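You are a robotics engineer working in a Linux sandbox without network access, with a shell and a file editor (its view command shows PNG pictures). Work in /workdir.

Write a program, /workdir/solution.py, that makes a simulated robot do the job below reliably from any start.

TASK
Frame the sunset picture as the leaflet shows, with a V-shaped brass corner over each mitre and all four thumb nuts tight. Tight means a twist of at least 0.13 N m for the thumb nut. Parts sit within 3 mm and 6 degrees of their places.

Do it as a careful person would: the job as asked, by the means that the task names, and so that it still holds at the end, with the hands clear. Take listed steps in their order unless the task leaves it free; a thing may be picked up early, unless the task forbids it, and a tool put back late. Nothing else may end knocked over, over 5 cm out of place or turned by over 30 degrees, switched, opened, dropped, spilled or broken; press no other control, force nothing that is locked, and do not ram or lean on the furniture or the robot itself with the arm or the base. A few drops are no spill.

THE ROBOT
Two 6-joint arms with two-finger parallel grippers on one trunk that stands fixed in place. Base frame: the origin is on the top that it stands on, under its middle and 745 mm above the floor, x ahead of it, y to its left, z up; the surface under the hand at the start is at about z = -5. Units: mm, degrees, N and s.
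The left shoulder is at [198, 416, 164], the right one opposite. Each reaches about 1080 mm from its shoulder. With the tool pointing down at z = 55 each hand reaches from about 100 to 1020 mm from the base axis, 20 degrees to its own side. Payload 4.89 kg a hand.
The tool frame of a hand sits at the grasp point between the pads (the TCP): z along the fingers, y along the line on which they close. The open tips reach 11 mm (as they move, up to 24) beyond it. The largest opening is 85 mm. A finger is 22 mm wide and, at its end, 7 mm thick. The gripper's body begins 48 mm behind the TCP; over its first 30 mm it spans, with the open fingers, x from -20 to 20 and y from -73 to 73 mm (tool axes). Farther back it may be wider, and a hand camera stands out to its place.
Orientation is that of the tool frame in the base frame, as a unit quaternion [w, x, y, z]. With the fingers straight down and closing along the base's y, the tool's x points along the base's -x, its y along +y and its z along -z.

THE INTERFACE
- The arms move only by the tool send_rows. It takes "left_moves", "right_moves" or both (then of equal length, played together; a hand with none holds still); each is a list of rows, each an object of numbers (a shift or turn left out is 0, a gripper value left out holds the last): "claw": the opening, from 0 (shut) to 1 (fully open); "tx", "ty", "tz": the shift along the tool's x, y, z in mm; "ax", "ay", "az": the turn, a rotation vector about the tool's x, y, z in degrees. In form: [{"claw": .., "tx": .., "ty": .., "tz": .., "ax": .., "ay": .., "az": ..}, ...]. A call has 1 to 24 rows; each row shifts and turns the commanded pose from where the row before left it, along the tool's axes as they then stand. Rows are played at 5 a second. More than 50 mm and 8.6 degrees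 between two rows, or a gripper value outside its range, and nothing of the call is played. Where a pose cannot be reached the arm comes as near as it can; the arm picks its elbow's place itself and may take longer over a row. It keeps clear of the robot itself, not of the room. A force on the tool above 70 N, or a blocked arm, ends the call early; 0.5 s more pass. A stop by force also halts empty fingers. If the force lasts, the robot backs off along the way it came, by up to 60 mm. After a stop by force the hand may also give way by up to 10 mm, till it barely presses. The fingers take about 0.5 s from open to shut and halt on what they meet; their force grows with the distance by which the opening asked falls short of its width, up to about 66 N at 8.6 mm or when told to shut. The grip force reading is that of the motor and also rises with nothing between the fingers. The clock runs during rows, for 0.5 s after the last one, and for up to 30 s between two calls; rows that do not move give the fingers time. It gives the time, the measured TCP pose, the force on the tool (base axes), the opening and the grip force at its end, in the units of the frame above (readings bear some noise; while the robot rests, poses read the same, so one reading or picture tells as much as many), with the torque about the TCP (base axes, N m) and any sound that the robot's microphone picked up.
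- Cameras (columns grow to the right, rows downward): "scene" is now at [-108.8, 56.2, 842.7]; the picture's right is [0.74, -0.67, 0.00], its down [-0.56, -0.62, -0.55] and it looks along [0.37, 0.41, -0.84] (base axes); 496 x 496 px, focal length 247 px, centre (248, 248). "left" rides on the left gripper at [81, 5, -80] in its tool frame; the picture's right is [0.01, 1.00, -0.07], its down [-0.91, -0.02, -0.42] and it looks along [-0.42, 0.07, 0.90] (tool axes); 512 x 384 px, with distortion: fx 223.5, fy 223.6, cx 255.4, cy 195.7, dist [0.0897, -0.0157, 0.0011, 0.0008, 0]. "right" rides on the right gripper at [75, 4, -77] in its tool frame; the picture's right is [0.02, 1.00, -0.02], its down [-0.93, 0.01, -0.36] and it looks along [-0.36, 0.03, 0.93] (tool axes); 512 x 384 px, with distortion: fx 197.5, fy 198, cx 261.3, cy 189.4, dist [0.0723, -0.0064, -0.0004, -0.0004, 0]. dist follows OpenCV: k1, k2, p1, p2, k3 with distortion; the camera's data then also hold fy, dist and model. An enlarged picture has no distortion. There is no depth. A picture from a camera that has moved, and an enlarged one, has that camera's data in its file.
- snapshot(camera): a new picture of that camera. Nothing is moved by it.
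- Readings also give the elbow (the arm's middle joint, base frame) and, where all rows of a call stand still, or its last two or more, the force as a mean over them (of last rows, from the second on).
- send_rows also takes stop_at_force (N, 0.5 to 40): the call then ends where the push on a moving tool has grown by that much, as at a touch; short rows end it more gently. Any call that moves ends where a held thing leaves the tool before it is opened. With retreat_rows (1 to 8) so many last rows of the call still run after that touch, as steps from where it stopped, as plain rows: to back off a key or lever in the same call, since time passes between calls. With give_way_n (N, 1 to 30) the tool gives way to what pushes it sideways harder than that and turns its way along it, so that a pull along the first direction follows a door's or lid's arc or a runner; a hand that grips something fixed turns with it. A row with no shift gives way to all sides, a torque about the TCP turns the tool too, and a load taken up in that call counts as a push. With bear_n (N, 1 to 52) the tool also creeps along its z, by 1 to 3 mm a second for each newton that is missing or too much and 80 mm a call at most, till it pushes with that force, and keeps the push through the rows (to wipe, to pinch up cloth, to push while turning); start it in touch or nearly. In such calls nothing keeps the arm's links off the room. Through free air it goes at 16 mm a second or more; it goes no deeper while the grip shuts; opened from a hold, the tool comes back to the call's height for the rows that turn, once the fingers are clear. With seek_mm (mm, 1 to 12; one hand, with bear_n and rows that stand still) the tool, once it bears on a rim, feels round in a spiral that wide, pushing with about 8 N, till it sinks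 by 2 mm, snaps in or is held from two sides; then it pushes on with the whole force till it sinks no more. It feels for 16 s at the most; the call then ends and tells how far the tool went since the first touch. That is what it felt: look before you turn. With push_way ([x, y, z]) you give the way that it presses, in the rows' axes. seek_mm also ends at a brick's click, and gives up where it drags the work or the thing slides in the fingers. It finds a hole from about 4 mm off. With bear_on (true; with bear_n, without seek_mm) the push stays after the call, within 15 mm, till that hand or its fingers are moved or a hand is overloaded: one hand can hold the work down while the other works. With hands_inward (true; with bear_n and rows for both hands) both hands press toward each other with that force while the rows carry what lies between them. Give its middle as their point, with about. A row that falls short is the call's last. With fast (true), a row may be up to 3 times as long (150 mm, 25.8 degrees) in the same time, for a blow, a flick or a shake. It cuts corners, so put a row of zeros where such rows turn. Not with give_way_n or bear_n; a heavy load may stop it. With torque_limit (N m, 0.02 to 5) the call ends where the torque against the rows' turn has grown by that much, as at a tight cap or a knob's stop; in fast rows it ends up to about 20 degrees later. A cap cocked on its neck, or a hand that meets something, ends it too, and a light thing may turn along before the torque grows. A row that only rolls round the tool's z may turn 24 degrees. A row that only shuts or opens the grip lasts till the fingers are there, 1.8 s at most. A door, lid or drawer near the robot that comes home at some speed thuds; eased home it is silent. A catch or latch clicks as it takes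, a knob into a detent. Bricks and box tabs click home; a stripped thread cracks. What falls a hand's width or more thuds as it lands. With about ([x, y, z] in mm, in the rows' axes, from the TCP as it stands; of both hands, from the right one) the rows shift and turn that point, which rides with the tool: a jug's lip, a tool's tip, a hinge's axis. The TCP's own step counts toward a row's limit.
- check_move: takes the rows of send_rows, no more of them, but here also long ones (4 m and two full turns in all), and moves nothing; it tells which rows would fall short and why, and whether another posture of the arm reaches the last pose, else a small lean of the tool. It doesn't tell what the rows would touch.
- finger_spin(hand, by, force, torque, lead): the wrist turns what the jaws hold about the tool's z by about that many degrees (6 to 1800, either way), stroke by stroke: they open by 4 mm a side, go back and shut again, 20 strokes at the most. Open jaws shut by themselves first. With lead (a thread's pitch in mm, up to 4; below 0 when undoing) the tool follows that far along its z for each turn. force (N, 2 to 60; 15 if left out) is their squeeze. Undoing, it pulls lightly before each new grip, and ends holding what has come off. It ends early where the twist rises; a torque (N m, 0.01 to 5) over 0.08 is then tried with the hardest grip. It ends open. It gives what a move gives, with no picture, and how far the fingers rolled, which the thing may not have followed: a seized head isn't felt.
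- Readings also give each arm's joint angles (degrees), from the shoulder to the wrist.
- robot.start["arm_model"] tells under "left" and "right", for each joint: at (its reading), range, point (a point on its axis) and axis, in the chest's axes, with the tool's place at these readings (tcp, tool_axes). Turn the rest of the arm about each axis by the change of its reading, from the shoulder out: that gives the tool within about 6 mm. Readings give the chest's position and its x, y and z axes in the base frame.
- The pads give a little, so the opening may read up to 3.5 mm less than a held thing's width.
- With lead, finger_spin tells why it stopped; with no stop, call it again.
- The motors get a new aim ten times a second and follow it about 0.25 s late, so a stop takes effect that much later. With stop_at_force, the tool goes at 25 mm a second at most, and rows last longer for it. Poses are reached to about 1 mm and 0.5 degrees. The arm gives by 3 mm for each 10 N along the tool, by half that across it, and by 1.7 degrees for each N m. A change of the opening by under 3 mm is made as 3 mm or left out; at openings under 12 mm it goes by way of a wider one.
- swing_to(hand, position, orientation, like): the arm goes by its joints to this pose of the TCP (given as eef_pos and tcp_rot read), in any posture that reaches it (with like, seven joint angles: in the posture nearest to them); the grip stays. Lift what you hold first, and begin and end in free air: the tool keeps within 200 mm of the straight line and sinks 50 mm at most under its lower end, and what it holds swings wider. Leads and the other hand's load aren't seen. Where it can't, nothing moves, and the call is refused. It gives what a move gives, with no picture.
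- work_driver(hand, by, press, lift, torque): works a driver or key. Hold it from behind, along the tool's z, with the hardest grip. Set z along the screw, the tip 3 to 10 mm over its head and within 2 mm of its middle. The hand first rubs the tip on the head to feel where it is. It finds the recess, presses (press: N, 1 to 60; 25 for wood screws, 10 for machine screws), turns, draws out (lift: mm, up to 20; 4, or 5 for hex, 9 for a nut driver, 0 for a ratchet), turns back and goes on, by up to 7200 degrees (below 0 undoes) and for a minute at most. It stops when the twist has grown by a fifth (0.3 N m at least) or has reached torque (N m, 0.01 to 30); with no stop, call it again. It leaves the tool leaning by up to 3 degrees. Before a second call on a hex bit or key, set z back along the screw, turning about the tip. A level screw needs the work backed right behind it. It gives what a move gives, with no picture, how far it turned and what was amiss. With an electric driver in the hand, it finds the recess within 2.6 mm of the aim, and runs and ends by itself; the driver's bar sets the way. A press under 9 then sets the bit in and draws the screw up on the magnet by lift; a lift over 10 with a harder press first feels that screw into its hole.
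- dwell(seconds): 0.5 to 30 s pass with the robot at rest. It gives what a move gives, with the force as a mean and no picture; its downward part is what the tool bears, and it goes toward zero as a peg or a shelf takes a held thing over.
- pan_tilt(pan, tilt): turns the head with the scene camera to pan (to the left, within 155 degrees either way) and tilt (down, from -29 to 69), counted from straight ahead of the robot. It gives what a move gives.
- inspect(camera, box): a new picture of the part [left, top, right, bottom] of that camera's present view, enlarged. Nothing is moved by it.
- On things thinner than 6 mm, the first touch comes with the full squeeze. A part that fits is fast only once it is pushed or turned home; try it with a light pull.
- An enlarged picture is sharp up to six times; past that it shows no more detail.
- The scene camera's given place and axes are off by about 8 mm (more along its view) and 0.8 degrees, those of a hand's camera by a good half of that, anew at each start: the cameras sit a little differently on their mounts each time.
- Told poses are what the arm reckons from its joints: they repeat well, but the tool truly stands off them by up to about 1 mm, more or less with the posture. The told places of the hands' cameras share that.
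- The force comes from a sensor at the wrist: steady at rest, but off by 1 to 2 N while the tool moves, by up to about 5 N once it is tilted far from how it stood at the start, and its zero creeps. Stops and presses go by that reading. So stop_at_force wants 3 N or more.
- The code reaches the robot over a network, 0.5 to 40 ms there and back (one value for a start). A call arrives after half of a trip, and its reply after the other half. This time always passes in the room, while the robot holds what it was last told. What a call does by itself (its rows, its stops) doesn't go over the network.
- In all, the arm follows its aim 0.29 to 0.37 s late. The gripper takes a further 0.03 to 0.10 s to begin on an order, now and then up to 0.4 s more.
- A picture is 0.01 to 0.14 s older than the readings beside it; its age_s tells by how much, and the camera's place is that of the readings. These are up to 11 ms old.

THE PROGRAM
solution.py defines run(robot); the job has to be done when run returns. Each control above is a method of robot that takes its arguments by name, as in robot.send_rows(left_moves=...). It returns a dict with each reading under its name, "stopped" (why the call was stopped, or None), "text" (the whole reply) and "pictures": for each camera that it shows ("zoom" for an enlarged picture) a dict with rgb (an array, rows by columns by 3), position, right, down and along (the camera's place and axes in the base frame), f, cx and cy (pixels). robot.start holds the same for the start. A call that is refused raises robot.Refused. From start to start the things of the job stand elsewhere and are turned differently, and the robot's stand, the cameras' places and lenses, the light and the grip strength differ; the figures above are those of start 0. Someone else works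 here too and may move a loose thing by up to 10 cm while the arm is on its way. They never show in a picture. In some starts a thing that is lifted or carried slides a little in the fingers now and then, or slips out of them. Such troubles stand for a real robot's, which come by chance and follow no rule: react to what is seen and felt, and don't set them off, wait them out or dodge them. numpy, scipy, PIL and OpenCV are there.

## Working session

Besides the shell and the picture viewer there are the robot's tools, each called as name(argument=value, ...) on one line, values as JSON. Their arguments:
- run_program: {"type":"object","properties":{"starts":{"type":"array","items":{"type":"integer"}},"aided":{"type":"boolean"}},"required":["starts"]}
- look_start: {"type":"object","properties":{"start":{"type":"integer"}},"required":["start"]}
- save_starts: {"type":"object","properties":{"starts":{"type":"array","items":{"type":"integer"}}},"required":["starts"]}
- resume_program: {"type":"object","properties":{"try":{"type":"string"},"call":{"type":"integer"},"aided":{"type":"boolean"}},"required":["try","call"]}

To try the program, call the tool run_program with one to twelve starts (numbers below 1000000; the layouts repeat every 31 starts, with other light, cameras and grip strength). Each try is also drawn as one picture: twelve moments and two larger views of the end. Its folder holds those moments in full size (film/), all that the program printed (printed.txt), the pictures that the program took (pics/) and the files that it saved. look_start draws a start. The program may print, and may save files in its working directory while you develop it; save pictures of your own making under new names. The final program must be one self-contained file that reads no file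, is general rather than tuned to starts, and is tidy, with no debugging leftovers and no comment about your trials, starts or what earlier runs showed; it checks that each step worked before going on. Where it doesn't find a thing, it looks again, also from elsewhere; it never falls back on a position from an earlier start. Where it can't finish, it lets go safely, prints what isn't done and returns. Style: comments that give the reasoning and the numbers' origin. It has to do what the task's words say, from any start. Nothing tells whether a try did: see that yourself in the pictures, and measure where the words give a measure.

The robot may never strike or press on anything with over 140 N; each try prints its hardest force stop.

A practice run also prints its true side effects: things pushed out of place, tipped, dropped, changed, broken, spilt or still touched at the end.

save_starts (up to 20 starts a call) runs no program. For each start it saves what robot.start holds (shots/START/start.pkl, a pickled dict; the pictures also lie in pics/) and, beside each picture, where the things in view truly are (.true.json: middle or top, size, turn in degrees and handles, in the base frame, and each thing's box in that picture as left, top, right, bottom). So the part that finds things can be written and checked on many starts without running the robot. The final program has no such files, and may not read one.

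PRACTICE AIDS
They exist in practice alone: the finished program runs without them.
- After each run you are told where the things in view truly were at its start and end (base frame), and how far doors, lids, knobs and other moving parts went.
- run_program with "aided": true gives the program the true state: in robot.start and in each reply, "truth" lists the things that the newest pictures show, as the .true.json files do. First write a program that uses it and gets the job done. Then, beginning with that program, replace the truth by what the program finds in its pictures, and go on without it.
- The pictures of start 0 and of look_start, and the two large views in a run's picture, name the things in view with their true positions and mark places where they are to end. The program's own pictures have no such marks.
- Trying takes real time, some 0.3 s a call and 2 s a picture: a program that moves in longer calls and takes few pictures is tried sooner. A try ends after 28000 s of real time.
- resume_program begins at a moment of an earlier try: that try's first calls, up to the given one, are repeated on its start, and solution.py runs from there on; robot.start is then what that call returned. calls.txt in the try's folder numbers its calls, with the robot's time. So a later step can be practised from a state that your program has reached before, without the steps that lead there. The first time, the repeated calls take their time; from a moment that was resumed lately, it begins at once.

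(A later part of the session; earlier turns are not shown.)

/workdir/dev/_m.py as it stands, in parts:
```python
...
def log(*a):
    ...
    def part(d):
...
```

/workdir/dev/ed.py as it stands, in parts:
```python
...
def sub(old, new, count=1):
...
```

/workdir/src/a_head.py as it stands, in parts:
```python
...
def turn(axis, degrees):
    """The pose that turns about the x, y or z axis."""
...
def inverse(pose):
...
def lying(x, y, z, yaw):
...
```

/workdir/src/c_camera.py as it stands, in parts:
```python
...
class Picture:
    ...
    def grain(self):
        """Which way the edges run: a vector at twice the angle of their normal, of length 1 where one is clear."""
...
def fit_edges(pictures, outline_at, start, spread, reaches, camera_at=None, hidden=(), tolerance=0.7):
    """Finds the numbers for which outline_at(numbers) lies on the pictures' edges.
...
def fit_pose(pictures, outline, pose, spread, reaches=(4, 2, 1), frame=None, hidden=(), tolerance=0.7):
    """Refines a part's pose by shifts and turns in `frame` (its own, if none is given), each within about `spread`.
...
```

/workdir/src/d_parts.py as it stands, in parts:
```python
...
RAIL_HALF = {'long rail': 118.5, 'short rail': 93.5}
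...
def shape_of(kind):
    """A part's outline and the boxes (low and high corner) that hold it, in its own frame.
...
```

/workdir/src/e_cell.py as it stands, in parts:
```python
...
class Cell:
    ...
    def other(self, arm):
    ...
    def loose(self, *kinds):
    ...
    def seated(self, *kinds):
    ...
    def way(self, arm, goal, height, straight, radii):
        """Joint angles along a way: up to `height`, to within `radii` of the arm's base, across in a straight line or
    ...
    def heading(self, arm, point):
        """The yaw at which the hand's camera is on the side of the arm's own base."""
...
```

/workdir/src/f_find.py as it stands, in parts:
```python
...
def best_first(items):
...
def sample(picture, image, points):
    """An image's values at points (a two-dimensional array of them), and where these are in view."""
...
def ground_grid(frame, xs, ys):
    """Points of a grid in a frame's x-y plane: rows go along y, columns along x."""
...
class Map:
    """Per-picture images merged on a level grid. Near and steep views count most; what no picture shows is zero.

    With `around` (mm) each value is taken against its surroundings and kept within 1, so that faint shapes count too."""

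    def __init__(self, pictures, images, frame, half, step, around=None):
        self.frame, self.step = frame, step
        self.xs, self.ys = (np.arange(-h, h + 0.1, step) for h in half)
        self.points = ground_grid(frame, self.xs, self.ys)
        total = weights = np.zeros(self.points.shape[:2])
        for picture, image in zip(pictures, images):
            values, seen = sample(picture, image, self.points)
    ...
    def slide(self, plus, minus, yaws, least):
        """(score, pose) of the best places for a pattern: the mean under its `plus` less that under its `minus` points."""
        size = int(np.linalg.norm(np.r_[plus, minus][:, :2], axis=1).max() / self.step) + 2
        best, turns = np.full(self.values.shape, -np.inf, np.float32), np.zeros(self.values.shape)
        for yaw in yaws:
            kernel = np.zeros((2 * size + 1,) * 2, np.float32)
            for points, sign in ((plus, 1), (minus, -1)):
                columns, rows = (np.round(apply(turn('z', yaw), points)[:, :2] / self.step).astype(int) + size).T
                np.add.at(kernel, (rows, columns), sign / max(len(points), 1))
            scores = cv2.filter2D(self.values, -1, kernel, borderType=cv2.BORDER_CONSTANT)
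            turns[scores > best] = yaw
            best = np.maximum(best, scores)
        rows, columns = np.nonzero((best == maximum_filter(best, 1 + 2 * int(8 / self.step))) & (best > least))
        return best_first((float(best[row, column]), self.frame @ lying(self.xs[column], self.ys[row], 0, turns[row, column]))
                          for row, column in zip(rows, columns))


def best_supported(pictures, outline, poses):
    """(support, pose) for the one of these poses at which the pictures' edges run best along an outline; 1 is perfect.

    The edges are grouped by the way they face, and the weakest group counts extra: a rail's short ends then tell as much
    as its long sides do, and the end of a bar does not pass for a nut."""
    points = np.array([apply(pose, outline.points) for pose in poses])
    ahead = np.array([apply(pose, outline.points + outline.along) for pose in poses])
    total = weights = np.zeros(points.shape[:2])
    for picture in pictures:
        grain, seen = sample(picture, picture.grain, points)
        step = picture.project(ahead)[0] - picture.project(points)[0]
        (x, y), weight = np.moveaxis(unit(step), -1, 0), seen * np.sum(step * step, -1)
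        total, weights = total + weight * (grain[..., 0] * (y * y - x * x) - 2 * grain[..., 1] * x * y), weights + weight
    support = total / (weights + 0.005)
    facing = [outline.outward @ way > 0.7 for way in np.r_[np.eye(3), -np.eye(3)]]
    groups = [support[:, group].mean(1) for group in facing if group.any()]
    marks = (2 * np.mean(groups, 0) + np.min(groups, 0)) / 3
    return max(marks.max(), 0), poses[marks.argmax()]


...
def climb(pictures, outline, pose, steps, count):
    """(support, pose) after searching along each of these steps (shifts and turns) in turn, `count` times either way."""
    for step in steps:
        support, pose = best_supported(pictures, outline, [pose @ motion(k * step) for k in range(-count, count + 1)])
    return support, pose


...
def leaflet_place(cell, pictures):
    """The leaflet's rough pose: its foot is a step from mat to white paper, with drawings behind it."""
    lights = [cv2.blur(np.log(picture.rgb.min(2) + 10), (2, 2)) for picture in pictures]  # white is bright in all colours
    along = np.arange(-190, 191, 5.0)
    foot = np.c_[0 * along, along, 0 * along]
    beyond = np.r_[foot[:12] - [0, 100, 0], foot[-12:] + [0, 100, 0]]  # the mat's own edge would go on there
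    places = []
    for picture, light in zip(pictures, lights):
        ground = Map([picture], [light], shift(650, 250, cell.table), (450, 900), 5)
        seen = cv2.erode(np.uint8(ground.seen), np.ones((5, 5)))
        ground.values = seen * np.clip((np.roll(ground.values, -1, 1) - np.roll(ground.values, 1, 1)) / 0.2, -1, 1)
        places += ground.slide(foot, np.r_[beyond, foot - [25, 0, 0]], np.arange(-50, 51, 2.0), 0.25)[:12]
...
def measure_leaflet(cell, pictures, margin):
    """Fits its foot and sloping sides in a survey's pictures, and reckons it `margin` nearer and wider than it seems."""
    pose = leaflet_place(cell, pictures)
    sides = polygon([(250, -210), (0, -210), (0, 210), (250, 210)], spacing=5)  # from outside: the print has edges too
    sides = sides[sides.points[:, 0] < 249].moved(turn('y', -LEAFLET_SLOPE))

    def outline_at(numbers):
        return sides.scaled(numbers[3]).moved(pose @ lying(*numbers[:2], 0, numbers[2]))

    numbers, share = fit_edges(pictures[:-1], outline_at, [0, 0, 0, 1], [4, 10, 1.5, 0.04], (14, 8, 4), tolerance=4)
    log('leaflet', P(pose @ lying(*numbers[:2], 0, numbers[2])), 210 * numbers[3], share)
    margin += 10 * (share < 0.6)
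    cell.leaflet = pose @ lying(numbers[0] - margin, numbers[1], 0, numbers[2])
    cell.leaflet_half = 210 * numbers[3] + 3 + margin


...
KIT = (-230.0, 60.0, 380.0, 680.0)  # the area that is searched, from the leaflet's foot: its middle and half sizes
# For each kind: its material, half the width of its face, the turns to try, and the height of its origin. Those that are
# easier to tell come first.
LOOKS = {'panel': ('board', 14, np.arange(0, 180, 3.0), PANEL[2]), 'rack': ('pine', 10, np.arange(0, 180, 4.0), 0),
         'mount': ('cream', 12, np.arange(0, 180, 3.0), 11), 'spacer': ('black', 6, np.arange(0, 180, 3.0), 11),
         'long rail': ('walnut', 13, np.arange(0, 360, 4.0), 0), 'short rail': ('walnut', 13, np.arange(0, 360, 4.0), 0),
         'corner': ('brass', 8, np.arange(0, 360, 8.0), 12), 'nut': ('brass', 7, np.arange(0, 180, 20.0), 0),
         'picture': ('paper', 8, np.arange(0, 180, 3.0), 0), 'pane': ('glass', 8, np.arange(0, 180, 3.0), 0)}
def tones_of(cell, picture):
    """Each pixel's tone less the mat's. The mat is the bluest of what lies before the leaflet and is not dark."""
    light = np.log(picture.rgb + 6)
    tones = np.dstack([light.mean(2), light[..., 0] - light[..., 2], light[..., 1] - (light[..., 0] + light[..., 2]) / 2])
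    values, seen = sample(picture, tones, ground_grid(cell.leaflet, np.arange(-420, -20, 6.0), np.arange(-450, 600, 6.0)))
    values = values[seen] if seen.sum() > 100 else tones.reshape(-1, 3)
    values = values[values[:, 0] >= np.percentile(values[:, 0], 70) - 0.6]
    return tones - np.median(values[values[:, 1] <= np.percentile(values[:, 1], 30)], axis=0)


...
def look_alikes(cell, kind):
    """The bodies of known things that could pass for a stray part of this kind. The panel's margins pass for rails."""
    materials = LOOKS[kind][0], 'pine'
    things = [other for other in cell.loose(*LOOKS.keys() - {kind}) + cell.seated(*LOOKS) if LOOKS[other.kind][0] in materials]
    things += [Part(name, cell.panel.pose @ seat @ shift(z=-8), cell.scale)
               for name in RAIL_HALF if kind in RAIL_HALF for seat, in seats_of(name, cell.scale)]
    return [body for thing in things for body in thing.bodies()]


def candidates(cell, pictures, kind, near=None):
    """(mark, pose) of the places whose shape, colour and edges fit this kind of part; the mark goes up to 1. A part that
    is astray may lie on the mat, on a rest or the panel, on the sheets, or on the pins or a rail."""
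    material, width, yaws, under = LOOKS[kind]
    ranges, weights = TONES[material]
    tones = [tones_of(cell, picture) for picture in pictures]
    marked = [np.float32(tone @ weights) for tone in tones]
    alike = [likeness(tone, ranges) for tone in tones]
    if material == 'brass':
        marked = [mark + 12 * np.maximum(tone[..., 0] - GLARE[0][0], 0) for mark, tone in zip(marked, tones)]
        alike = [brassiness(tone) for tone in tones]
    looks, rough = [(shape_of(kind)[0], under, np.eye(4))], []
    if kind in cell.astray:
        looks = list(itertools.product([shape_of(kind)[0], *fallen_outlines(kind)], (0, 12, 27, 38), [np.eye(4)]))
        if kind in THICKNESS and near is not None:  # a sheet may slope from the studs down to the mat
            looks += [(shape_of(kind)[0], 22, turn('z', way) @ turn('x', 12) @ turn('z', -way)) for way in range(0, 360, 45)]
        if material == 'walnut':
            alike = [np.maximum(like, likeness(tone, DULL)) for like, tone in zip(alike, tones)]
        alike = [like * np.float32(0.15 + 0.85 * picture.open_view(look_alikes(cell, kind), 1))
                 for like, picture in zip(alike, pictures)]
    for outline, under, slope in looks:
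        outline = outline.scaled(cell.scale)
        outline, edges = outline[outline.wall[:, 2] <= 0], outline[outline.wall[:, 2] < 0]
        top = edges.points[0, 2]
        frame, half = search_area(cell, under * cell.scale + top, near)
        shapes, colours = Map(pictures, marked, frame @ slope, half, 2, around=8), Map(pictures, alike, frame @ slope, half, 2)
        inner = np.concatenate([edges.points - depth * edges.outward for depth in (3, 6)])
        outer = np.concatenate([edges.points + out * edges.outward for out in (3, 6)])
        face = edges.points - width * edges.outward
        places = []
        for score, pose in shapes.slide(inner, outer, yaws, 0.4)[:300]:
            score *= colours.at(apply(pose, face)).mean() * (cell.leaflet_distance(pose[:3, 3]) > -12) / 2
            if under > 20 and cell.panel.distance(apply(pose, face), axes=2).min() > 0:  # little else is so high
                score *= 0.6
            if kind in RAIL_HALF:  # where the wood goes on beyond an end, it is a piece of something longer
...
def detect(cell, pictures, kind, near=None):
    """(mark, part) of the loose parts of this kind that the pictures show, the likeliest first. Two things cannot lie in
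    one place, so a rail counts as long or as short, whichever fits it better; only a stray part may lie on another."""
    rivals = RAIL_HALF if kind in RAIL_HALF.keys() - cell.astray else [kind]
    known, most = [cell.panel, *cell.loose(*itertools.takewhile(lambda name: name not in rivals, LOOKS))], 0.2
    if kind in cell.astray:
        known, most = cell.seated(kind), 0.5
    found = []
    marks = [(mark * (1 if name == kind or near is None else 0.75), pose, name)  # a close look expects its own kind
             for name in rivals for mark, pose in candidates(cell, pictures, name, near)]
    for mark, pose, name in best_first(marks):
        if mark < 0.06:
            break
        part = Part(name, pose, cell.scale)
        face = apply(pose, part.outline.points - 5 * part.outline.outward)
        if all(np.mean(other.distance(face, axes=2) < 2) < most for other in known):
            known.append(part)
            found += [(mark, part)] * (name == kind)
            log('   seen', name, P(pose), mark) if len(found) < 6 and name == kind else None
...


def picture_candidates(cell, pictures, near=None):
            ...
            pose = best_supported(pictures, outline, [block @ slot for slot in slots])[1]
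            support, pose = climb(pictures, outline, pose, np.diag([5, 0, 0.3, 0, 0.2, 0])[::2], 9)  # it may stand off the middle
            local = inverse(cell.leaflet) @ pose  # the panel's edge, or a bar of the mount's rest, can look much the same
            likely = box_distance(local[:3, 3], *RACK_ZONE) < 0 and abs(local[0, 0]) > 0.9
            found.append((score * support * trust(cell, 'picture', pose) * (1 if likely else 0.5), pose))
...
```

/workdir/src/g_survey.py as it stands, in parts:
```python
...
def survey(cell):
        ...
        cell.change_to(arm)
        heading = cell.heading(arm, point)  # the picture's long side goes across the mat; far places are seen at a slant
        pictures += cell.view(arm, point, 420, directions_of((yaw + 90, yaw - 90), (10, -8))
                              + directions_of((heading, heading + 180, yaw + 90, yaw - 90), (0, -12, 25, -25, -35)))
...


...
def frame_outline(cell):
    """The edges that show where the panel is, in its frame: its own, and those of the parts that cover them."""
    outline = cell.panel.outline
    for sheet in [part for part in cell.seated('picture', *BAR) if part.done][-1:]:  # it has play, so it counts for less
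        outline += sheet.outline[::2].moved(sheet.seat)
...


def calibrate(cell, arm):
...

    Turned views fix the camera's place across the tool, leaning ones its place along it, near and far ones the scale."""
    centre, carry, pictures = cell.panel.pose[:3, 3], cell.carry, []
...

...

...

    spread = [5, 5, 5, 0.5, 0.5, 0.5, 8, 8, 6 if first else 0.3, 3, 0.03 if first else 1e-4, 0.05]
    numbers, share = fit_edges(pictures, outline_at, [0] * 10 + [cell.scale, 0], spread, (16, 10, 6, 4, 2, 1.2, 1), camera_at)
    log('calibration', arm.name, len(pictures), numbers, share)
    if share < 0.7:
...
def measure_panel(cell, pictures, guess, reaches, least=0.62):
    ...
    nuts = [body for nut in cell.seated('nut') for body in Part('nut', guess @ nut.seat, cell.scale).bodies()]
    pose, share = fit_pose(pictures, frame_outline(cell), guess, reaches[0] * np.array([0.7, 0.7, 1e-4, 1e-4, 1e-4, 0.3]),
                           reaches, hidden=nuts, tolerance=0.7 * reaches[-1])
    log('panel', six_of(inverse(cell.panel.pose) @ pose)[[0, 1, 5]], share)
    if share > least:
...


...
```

```bash
cd /workdir && cat > /tmp/e2.py <<'EOF'
exec(open('/workdir/dev/ed.py').read())
sub("""With `around` (mm) each value is taken against its surroundings and kept within 1, so that faint shapes count too.""",
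    """With `around` (mm) each value is taken against its surroundings and kept within 1, so faint shapes count too.""")
sub("""(score, pose) of the best places for a pattern: the mean under its `plus` less that under its `minus` points.""",
    """(score, pose) of a pattern's best places: the mean under its `plus` less that under its `minus` points.""")
sub("""        rows, columns = np.nonzero((best == maximum_filter(best, 1 + 2 * int(8 / self.step))) & (best > least))
        return best_first((float(best[row, column]), self.frame @ lying(self.xs[column], self.ys[row], 0, turns[row, column]))
                          for row, column in zip(rows, columns))
""", """        peaks = np.argwhere((best == maximum_filter(best, 1 + 2 * int(8 / self.step))) & (best > least))
        return best_first((float(best[i, j]), self.frame @ lying(self.xs[j], self.ys[i], 0, turns[i, j]))
                          for i, j in peaks)
""")
sub("""    The edges are grouped by the way they face, and the weakest group counts extra: a rail's short ends then tell as much
    as its long sides do, and""", """    The edges are grouped by the way they face, and the weakest group counts extra: a rail's short ends then tell as
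    much as its long sides do, and""")
sub("""        total, weights = total + weight * (grain[..., 0] * (y * y - x * x) - 2 * grain[..., 1] * x * y), weights + weight
""", """        total = total + weight * (grain[..., 0] * (y * y - x * x) - 2 * grain[..., 1] * x * y)
        weights = weights + weight
""")
sub("""(support, pose) after searching along each of these steps (shifts and turns) in turn, `count` times either way.""",
    """(support, pose) after searching along one step (a shift or turn) after the other, `count` times either way.""")
sub('''    """The leaflet's rough pose: its foot is a step from mat to white paper, with drawings behind it."""
    lights = [cv2.blur(np.log(picture.rgb.min(2) + 10), (2, 2)) for picture in pictures]  # white is bright in all colours
''', '''    """The leaflet's rough pose: its foot is a step from mat to paper, bright in all colours, with drawings behind."""
    lights = [cv2.blur(np.log(picture.rgb.min(2) + 10), (2, 2)) for picture in pictures]
''')
sub("""Fits its foot and sloping sides in a survey's pictures, and reckons it `margin` nearer and wider than it seems.""",
    """Fits its foot and sloping sides in a survey's pictures, and reckons it `margin` nearer and wider than that.""")
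sub("""# For each kind: its material, half the width of its face, the turns to try, and the height of its origin. Those that are
# easier to tell come first.""", """# For each kind: its material, half the width of its face, the turns to try, and the height of its origin. Those that
# are easier to tell come first.""")
sub("""         'long rail': ('walnut', 13, np.arange(0, 360, 4.0), 0), 'short rail': ('walnut', 13, np.arange(0, 360, 4.0), 0),
""", """         **dict.fromkeys(RAIL_HALF, ('walnut', 13, np.arange(0, 360, 4.0), 0)),
""")
sub("""    light = np.log(picture.rgb + 6)
    tones = np.dstack([light.mean(2), light[..., 0] - light[..., 2], light[..., 1] - (light[..., 0] + light[..., 2]) / 2])
    values, seen = sample(picture, tones, ground_grid(cell.leaflet, np.arange(-420, -20, 6.0), np.arange(-450, 600, 6.0)))
""", """    red, green, blue = np.moveaxis(np.log(picture.rgb + 6), -1, 0)
    tones = np.dstack([(red + green + blue) / 3, red - blue, green - (red + blue) / 2])
    ground = ground_grid(cell.leaflet, np.arange(-420, -20, 6.0), np.arange(-450, 600, 6.0))
    values, seen = sample(picture, tones, ground)
""")
sub("""    materials = LOOKS[kind][0], 'pine'
    things = [other for other in cell.loose(*LOOKS.keys() - {kind}) + cell.seated(*LOOKS) if LOOKS[other.kind][0] in materials]
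""", """    kinds = {name for name in LOOKS if LOOKS[name][0] in (LOOKS[kind][0], 'pine')}
    things = cell.loose(*kinds - {kind}) + cell.seated(*kinds)
""")
sub("""(mark, pose) of the places whose shape, colour and edges fit this kind of part; the mark goes up to 1. A part that
    is astray may""", """(mark, pose) of the places whose shape, colour and edges fit this kind of part; the mark goes up to 1. A part
    that is astray may""")
sub("""            looks += [(shape_of(kind)[0], 22, turn('z', way) @ turn('x', 12) @ turn('z', -way)) for way in range(0, 360, 45)]
""", """            slopes = [turn('z', way) @ turn('x', 12) @ turn('z', -way) for way in range(0, 360, 45)]
            looks += [(shape_of(kind)[0], 22, slope) for slope in slopes]
""")
sub("""        shapes, colours = Map(pictures, marked, frame @ slope, half, 2, around=8), Map(pictures, alike, frame @ slope, half, 2)
""", """        shapes = Map(pictures, marked, frame @ slope, half, 2, around=8)
        colours = Map(pictures, alike, frame @ slope, half, 2)
""")
sub("""(mark, part) of the loose parts of this kind that the pictures show, the likeliest first. Two things cannot lie in
    one place, so a rail counts as long or as short, whichever fits it better; only a stray part may lie on another.""",
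"""(mark, part) of the loose parts of this kind that the pictures show, the likeliest first. Two things cannot lie
    in one place, so a rail counts as long or as short, whichever fits better; only a stray part may lie on another.""")
sub("""            support, pose = climb(pictures, outline, pose, np.diag([5, 0, 0.3, 0, 0.2, 0])[::2], 9)  # it may stand off the middle
            local = inverse(cell.leaflet) @ pose  # the panel's edge, or a bar of the mount's rest, can look much the same
""", """            support, pose = climb(pictures, outline, pose, np.diag([5, 0, 0.3, 0, 0.2, 0])[::2], 9)  # along the slot
            local = inverse(cell.leaflet) @ pose  # the panel's edge, or a bar of the mount's rest, can look the same
""")
sub("""        heading = cell.heading(arm, point)  # the picture's long side goes across the mat; far places are seen at a slant
""", """        heading = cell.heading(arm, point)  # the picture's long side goes across the mat; far places are seen aslant
""")
sub("""if part.done][-1:]:  # it has play, so it counts for less""", """if part.done][-1:]:  # it has play, so it counts half""")
sub("""Turned views fix the camera's place across the tool, leaning ones its place along it, near and far ones the scale.""",
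    """Turned views fix the camera's place across the tool, leaning ones that along it, near and far ones the scale.""")
sub("""    numbers, share = fit_edges(pictures, outline_at, [0] * 10 + [cell.scale, 0], spread, (16, 10, 6, 4, 2, 1.2, 1), camera_at)
""", """    start = [0] * 10 + [cell.scale, 0]
    numbers, share = fit_edges(pictures, outline_at, start, spread, (16, 10, 6, 4, 2, 1.2, 1), camera_at)
""")
sub("""    pose, share = fit_pose(pictures, frame_outline(cell), guess, reaches[0] * np.array([0.7, 0.7, 1e-4, 1e-4, 1e-4, 0.3]),
                           reaches, hidden=nuts, tolerance=0.7 * reaches[-1])
""", """    spread, tolerance = reaches[0] * np.array([0.7, 0.7, 1e-4, 1e-4, 1e-4, 0.3]), 0.7 * reaches[-1]
    pose, share = fit_pose(pictures, frame_outline(cell), guess, spread, reaches, hidden=nuts, tolerance=tolerance)
""")
EOF
python3 /tmp/e2.py && cat src/h_sheets.py
```

```text
# ---------------------------------------------------------------------------------------------------------------------
# Taking up, pressing home and letting go

BULGE = 105.0  # an arm's base overhangs what lies closer to its axis than this, so that has to be drawn out first


def nearest_spoke(cell, points):
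    """The shortest of the level ways from a base's axis to one of these points."""
    return min(((point - arm.chain.base)[:2] for point in points for arm in (cell.left, cell.right)), key=np.linalg.norm)


def drawn_back(tool, height):
    """The tool drawn back along its axis till it is so much higher. A leaning hand thus gets in under an overhang."""
    return tool @ shift(z=height / tool[2, 2])


def take_up(cell, arm, part, width, pose):
    """Shuts the fingers on a part at this pose and lifts it. The pads give by up to 3.5 mm; empty ones shut to 1 mm."""
    def holds():
        return max(1.2, width - 3.5) < arm.opening < width + 2.5

    arm.grip(0)
    log('grip', part.kind, arm.opening, width)
    if not holds():
        if part.kind == 'corner' and 2 < arm.opening < 6:  # they have stood it on edge, so they lay it over again
            arm.grip(13)
            arm.lower(shift(z=22) @ arm.aim @ shift(y=25), force=5)
        raise Trouble(f'the fingers missed the {part.kind}')
    arm.held, arm.hold, arm.source = part, inverse(pose) @ arm.aim, pose
    cell.parts.remove(part)
    spoke = nearest_spoke(cell, apply(arm.aim, np.r_[arm.load, [[-17, 0, 24], [17, 0, 24]]]))  # the tips, with a margin
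    if np.linalg.norm(spoke) < BULGE:
        arm.rise(7)
        arm.line(shift(*BULGE * unit(spoke) - spoke, 3) @ arm.aim, 6)
    arm.rise(40)
    if not holds():
        raise Trouble(f'the {part.kind} slipped from the fingers')


def ease_home(arm, height, force):
    """Wiggles in growing circles until the tool gets under this height."""
    for radius in (0.4, 1.2, 2.2, 3.2):
        arm.wiggle(radius, force)
        log('wiggle', radius, arm.pose[2, 3] - height + 1.8, arm.force)
        if arm.pose[2, 3] < height:
            break


def note_seated(cell, part, seat):
    part.seat, part.pose = seat, cell.panel.pose @ seat
    cell.parts.append(part)


def fingertips(cell, places, yaws=(0, 90, 180, 270)):
    """An arm, and its shut tool's poses with the tips' lowest edge at these places; no poses if they are out of reach.
    The tool takes the nearest of the turns that leaves the arm room, and leans from or toward the base if need be."""
    options = itertools.product((0, 15, -15, 30, -30), cell.arms)
    for lean, arm in sorted(options, key=lambda option: abs(option[0]) + 20 * (option[1] is not cell.working)):
        heading = turn('z', cell.heading(arm, places[0][:3, 3]))
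        tilt, runs = heading @ turn('y', lean) @ inverse(heading), []
        for yaw in yaws:
            tool = tilt @ lying(0, 0, tip_reach(0), yaw_of(places[0]) + yaw) @ DOWN
            lowest = np.clip(-8 * tool[2, :2], -1, 1) * TIPS
            runs.append([shift(*place[:3, 3]) @ tool @ shift(*-lowest) for place in places])
        for tools in sorted(runs, key=lambda tools: apart(tools[0], arm.aim)[1]):
            if cell.ease(arm, [*tools, shift(z=50) @ tools[0]]) > 3:
                cell.change_to(arm)
                return arm, tools
    return cell.working, []


def feel(cell, place):
    """How much higher than this place the shut fingers touch something; not a number if it is out of reach."""
    arm, tools = fingertips(cell, [place])
    if not tools:
        return np.nan
    cell.travel(arm, shift(z=38) @ tools[0], opening=0)
    arm.lower(shift(z=-6) @ tools[0], force=3)
    height = arm.pose[2, 3] - tools[0][2, 3]
    log('touch', height, round(tilt_of(tools[0])))
    arm.rise(40)
    return height


def feels_wrong(cell, place):
    """Whether the fingers touch more than 2 mm off this height, twice: the sensor's noise can end a touch early."""
    return all(abs(feel(cell, place)) > 2 for _ in range(2))


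def check_sheet(cell, part, places):
    """Feels that a sheet lies flat between the pins. If it doesn't, it has to be taken up again."""
    tops = [part.pose @ shift(*place, THICKNESS[part.kind] * part.scale) for place in places]
    part.done = not any(feels_wrong(cell, top) for top in tops)
    if not part.done:
        raise cell.unseat(part, 'does not lie flat on the panel')


def let_go(cell, arm):
    """Puts what the hand still holds back where it was taken, or else straight down, and lifts the hand clear.
    What has slipped out is noted as lying under the hand, to be looked for from there."""
    arm.play([arm.aim] * 2)
    part = arm.held
    if part and arm.reading('grip_force') > 5 and arm.opening > 1.2:
        try:
            cell.travel(arm, shift(z=42) @ arm.source @ arm.hold)
        except (NoWay, Blocked):
            print('There is no way back, so the part is set down here.')
        arm.lower(cell.raised(arm, shift(z=-500) @ arm.aim, -3))
    elif part:
        cell.astray.add(part.kind)
    if part:
        centre = apply(arm.pose, arm.load.mean(0))
        arm.held, part.pose = None, arm.source
        if part.kind not in THICKNESS:
            part.pose = lying(*part.pose[:3, 3], yaw_of(arm.pose @ inverse(arm.hold)))
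        if part.kind not in UPRIGHT:
            part.pose = shift(*(centre - part.centre)[:2]) @ part.pose
        elif np.linalg.norm((centre - cell.slot)[:2]) > 60:  # any nearer, it may be back in its slot
            part.pose = lying(*centre[:2], cell.table, 0)
        cell.parts.insert(0, part)
    if arm.lowered:
        arm.grip(min(85, arm.opening + 10))
        arm.rise(50)


# ---------------------------------------------------------------------------------------------------------------------
# Picture and pane. They stand upright and can only be held by their top edge, but the gripper is too thick to lay them
# flat. So the foot is set down against the far pins, and the sheet is let down leaning on the lower finger.

SLANT = 55.0  # degrees from the level; the wrist then stays well over the table
BITE = 18.0  # of the fingers over the top edge
OVERHANG = 58.0  # of the sheet's end toward the camera, which stands 75 to 81 out and so sees the foot's corner


def edge_grip(part, end, overhang=OVERHANG):
    """The tool's pose on a sheet's top (+y) edge, near its +x or -x end."""
    a, b = np.array(SHEET) * part.scale
    thickness = THICKNESS[part.kind] * part.scale
    return (shift(end * (a - overhang), b - BITE + tip_reach(thickness), thickness / 2)
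            @ turn('x', 90) @ turn('z', 90 - 90 * end))


def turned_over(part):
    return part.pose @ shift(z=THICKNESS[part.kind] * part.scale) @ turn('y', 180)


def tipped(part, place, angle, gap):
    """A sheet's pose when it is tipped up about its -y edge, that edge being `gap` short of its place."""
    b = SHEET[1] * part.scale
    return place @ shift(y=gap - b) @ turn('x', angle) @ shift(y=b)


def shows_print(cell, picture, part):
    """Above zero if the sunset faces the camera: the warmth scatters by 0.25 or more over it, by 0.05 over its back."""
    inside = ground_grid(part.pose, np.arange(-70, 71, 5.0), np.arange(-45, 46, 5.0))
    values, seen = sample(picture, tones_of(cell, picture), inside)
    return seen.mean() * (values[seen, 1].std() - 0.13) if seen.any() else 0


def look_at_picture(cell, arm):
    """Finds the upright picture anew from either side, and which side is printed."""
    if not cell.loose('picture'):
        take_stock(cell, survey(cell))
    part = cell.loose('picture')[0]
    top, yaw, pictures = apply(part.pose, [0, SHEET[1], 0]), yaw_of(part.pose), []
    for side in (-1, 1):
        yaws = sorted(yaw + np.array([0, 180]), key=lambda each: -np.cos(np.radians(each - yaw_of(arm.aim @ DOWN))))
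        pictures += cell.view(arm, top + side * 85 * part.pose[:3, 2], 210,
                              directions_of([*yaws, yaw + 90 * side, yaw - 90 * side], (10, -10, 30, -30)))
    found = picture_candidates(cell, pictures, top)
    if not found or found[0][0] < 0.3 * trust(cell, 'picture', found[0][1]):
        raise cell.forget(part, 'is not where it seemed to be')
    log('picture', P(found[0][1]), found[0][0])
    note_picture(cell, found[0][1])
    part, printed, wood = cell.loose('picture')[0], 0, 0
    rack_top = part.pose @ shift(y=(RACK[2] - SLOT_FLOOR - SHEET[1]) * cell.scale) @ turn('x', 90)
    for picture in pictures:
        aside = apply(inverse(part.pose), picture.place)[2]
        printed += aside * shows_print(cell, picture, part)
        beside = ground_grid(rack_top, np.arange(-35, 36, 5.0), np.sign(aside) * np.arange(29, 56, 2.0))
        values, seen = sample(picture, likeness(tones_of(cell, picture), TONES['pine'][0]), beside)
        wood += np.sign(aside) * np.mean(seen * (values - 0.4))  # the rack goes on only toward its second slot
    log('printed', printed, 'wood', wood)
    if abs(wood) > 0.3:
        cell.parts.remove(cell.loose('pane')[int(wood < 0)])
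    if printed < 0:
        part.pose = turned_over(part)
    return part


def look_at_pane(cell):
    """The pane is found by the rack, which shows through it: it stands in the slot in which the picture did not."""
    s = cell.scale
    pictures = cell.view(cell.left, np.r_[cell.slot[:2], cell.table], 360)
    found = [(mark, pose) for mark, pose in candidates(cell, pictures, 'rack', cell.slot)
             if np.linalg.norm(pose[:2, 3] - cell.slot[:2]) < 90]
    if not found or found[0][0] < 0.08:
        raise Trouble('the rack is not in sight')
    log('rack', P(found[0][1]), found[0][0])
    slots = [found[0][1] @ shift(0, (side * SLOT_GAP + THICKNESS['pane']) / 2 * s, (SLOT_FLOOR + SHEET[1]) * s) @ turn('x', 90)
             for side in (-1, 1)]
    part = Part('pane', max(slots, key=lambda pose: np.linalg.norm(pose[:3, 3] - cell.slot)), s)
    cell.parts = [other for other in cell.parts if other.kind != 'pane'] + [part]
    cell.choose_parking()
    return part


def tipping_way(part, place, bar):
    """A carried sheet's poses from upright to its slant. Upright, its foot is over the near or the far bar of the mount,
    or over the bare panel beside that, so that it shows against a plain ground."""
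    inside = BAR['mount'] / (2 if part.kind == 'pane' else 1)
    first = (SHEET[1] + bar * (SHEET[1] - inside) + THICKNESS[part.kind] / 2) * part.scale
    return [shift(z=45) @ tipped(part, place, angle, gap) for angle, gap in np.linspace((90, first), (SLANT, 28), 7)]


def plan_sheet(cell, part, holds):
    """One of the ways to hold a sheet, the way round in which to lay it, and the bar over which to bring it. A hold is
    its ease and cost, the arm, the sheet's pose with the side that goes up, the end, and the tool's offset from there."""
    plans = []
    for hold, seat, bar in itertools.product(holds, seats_of(part.kind, part.scale)[0], (-1, 1)):
        taking, cost, arm, _, end, offset = hold[:6]
        grip, place = edge_grip(part, end) @ offset, cell.panel.pose @ seat
        laying = [each @ grip for each in (*tipping_way(part, place, bar)[::2], tipped(part, place, SLANT, 3))]
        laying.append(shift(*(apply(place, [0, SHEET[1] * part.scale, 0]) - apply(laying[-1], [0, 0, 24]))) @ laying[-1])
        laying = [shift(*-35 * end * place[:3, 0]) @ laying[0], *laying, laying[-1] @ shift(z=-50)]
        eases = taking, cell.ease(arm, laying) if taking > 0 else 0
        if min(eases) > 0:
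            plans.append((min(*eases, 15) + 0.01 * sum(eases) - cost - bar, hold[2:], seat, bar))
    log('plans', [(round(plan[0]), plan[1][2], plan[1][4:], plan[3]) for plan in best_first(plans)[:3]], len(plans))
    if not plans:
        raise Trouble(f'the {part.kind} cannot be brought to the panel')
    return best_first(plans)[cell.attempt // 2 % len(plans)][1:]


def take_from_rack(cell, arm, kind):
    part = look_at_picture(cell, arm) if kind == 'picture' else look_at_pane(cell)
    sides, holds = [part.pose] + [turned_over(part)] * (kind == 'pane'), []
    # A lean toward the sheet's end keeps the shoulder off a rack close by, or brings a far one within reach.
    for pose, end, lean in itertools.product(sides, (1, -1), (0, 15, 25)):
        ease = cell.ease(arm, [shift(z=BITE + 25) @ pose @ edge_grip(part, end) @ turn('y', -lean)])
        holds.append((ease, lean / 3, arm, pose, end, turn('y', -lean)))
    (_, part.pose, end, offset), seat, bar = plan_sheet(cell, part, holds)
    tool = part.pose @ edge_grip(part, end) @ offset
    cell.travel(arm, shift(z=BITE + 25) @ tool, opening=30)
    if arm.lower(tool, force=5, step=5):
        raise Trouble(f'the fingers met something over the {kind}')
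    take_up(cell, arm, part, THICKNESS[kind] * part.scale, part.pose)
    return end, offset, seat, bar


def foot_depth(part):
    """From the TCP to the foot of a held sheet."""
    return tip_reach(THICKNESS[part.kind]) - BITE + 2 * SHEET[1] * part.scale


def foot_corner(picture, tool, part):
    """How far from the tool's axis the held sheet's foot ends, or None if that doesn't show.

    The camera sees the sheet edge-on, as a wedge whose tip is this corner; the background there has to be plain."""
    xs, ys = OVERHANG + np.arange(-12, 24, 0.25), np.arange(-4, 4.1, 0.25)
    strips = cv2.blur(picture.colours(picture.project(ground_grid(tool @ shift(z=foot_depth(part)), xs, ys))[0]), (1, 9))[4:-4]
    slope = 4 * np.linalg.norm(gaussian_filter1d(strips, 2, axis=1, order=1), axis=2).max(0)  # grey levels a mm
    least = max(7, 0.75 * slope.max())  # the grain reaches 5; nearer the hand, its shadow may cross the wedge
    peaks = np.flatnonzero((slope == maximum_filter(slope, 9)) & (slope > least))
    log('peaks', xs[peaks], slope[peaks], np.median(slope), slope.max())
    return xs[peaks[-1]] if len(peaks) else None


def finger_under(part, place, tool, opening, angle, gap, bite):
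    """This slanted tool, shifted so that a tipped sheet's top edge rests on its lower pad, `bite` from the tip."""
    pose = inverse(place) @ tool
    edge = apply(tipped(part, np.eye(4), angle, gap), [0, SHEET[1] * part.scale, 0])
    way, normal = unit(pose[:3, 2] * [0, 1, 1]), pose[:3, 1] * np.sign(pose[2, 1])
    pose[1:3, 3] = (edge + (bite - tip_reach(opening)) * way + opening / 2 * normal)[1:]
    return place @ pose


def let_down(arm, part, place):
    """Opens the fingers and lowers the leaning sheet on the lower one, which then draws out from under it."""
    length, thickness = 2 * SHEET[1] * part.scale, THICKNESS[part.kind] * part.scale
    opening = 38.0  # the upper finger then clears the sheet when it lies flat
    tool_at = functools.partial(finger_under, part, place, arm.aim, opening)
    arm.held = None
    arm.play([arm.aim] * 3, opening)
    first = SLANT - np.degrees((opening - thickness) / 2 / length)
    # On the way down the finger pushes the foot up to the far pins; the near edge passes the pins' tips at 10 degrees.
    steps = [*np.linspace((first, thickness, BITE - 2), (22, thickness, 12), 7)[1:], (22, 0, 12), (22, -3, 12), (21, -3, 12),
             (18, -2, 11), (15, -1, 10), (13, 0, 9), (11, 0, 8), (9, 0, 7), (7, 0, 6)]
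    arm.play([tool_at(*step) for step in steps])
    arm.lower(tool_at(2, 0, 5), force=3)
    arm.play([shift(*(out * place[:3, 1] + [0, 0, 1])) @ arm.aim for out in range(0, 11, 2)])
    arm.line(arm.aim @ shift(z=-50))


def stand_on_panel(cell, arm, end, offset, seat, bar, squared):
    """Measures the panel and the held sheet, and lowers that onto its foot at a slant. Returns the pose meant for it."""
    part, s = arm.held, cell.scale
    for _ in range(3):
        cell.travel(arm, tipping_way(part, cell.panel.pose @ seat, bar)[0] @ shift(x=-35 * end) @ arm.hold)
        picture = cell.look(arm)
        if measure_panel(cell, [picture], cell.panel.pose, (4, 2.5, 1.5)):
            break
        find_panel_again(cell, arm)
    else:
        raise Trouble('the back panel cannot be measured')
    corner = apply(arm.pose @ inverse(arm.hold), [end * SHEET[0] * s, -SHEET[1] * s, 0])
    overhang = foot_corner(cell.enlarge(arm, picture, corner, 25), arm.pose @ inverse(offset), part) or OVERHANG
    # The sheet was taken to within a few mm. If its foot is farther off, it has swung in the fingers, most likely outward.
    swing = 0 if squared else overhang - np.clip(overhang, OVERHANG - 4, OVERHANG + 1)
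    arm.hold = edge_grip(part, end, overhang - swing) @ turn('y', -np.degrees(swing / foot_depth(part))) @ offset
    place = cell.panel.pose @ seat
    standing = tipped(part, place, SLANT, THICKNESS[part.kind] * s * np.sin(np.radians(SLANT)) + 1)
    arm.play([pose @ arm.hold for pose in tipping_way(part, place, bar)[1:]])
    arm.settle(standing @ shift(y=45) @ arm.hold)
    arm.lower(standing @ shift(y=-12) @ arm.hold, force=3)
    return standing


def square_up(cell, arm, end, offset, seat, bar):
    """Stands the held sheet upright on the panel, with its ends between pin and stud. It settles on its foot between the
    opened fingers and is then taken anew. Returns the tool's new offset."""
    part, place = arm.held, cell.panel.pose @ seat
    gap = SHEET[1] + bar * (SHEET[1] - BAR['spacer']) + THICKNESS[part.kind] / 2
    tool = tipped(part, place, 90, gap * cell.scale) @ edge_grip(part, end)
    arm.line(shift(z=55) @ tool @ offset, 15)
    arm.lower(shift(z=-12) @ tool @ offset, force=3)
    early = max(0, (arm.pose - tool @ offset)[2, 3])
    # If it has swung, it stands on its far corner, and would drop out of open fingers. So it is pressed round about that.
    arm.lower(shift(*early * (0.8 * end * place[:3, 0] - [0, 0, 1])) @ arm.aim, force=15)
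    log('square', early, (arm.pose - tool @ offset)[2, 3], arm.force)
    offset = shift(z=-offset[2, 3]) @ offset
    arm.grip(13)
    arm.hold = edge_grip(part, end) @ offset
    arm.lower(shift(z=(tool - arm.aim)[2, 3]) @ arm.aim, force=8)
    arm.grip(0)
    if arm.opening < 1.2:
        raise Slipped(f'the {part.kind} slipped from the fingers')
    arm.rise(45)
    return offset


def set_sheet_in(cell, arm, end, offset, seat, bar):
    """Lays the held sheet between the pins. If its foot touches early or late, it has slid or swung unseen."""
    part = arm.held
    for squared in range(4):
        standing = stand_on_panel(cell, arm, end, offset, seat, bar, squared)
        early = (inverse(standing) @ arm.pose @ inverse(arm.hold))[1, 3]
        log('foot short', early)
        if abs(early) < (3.5, 5.5, 5.5, np.inf)[squared]:
            break
        arm.line(standing @ shift(y=55) @ arm.hold, 10)
        offset = square_up(cell, arm, end, offset, seat, bar)
    let_down(arm, part, cell.panel.pose @ seat)
    note_seated(cell, part, seat)


def lay_sheet(cell, kind):
    if not cell.seated(kind):
        cell.change_to(cell.left)  # the rack stands at the kit's left end
        in_rack = cell.attempt < 2 and all(part.stands for part in cell.loose(kind))
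        fallen = None if in_rack else find_fallen_sheet(cell, kind)
        if not cell.seated(kind):
            plan = scoop_up(cell, fallen) if fallen else take_from_rack(cell, cell.left, kind)
            set_sheet_in(cell, cell.working, *plan)
    cell.choose_parking()
    check_sheet(cell, cell.seated(kind)[0], [(0, 30), (0, -30)])
```

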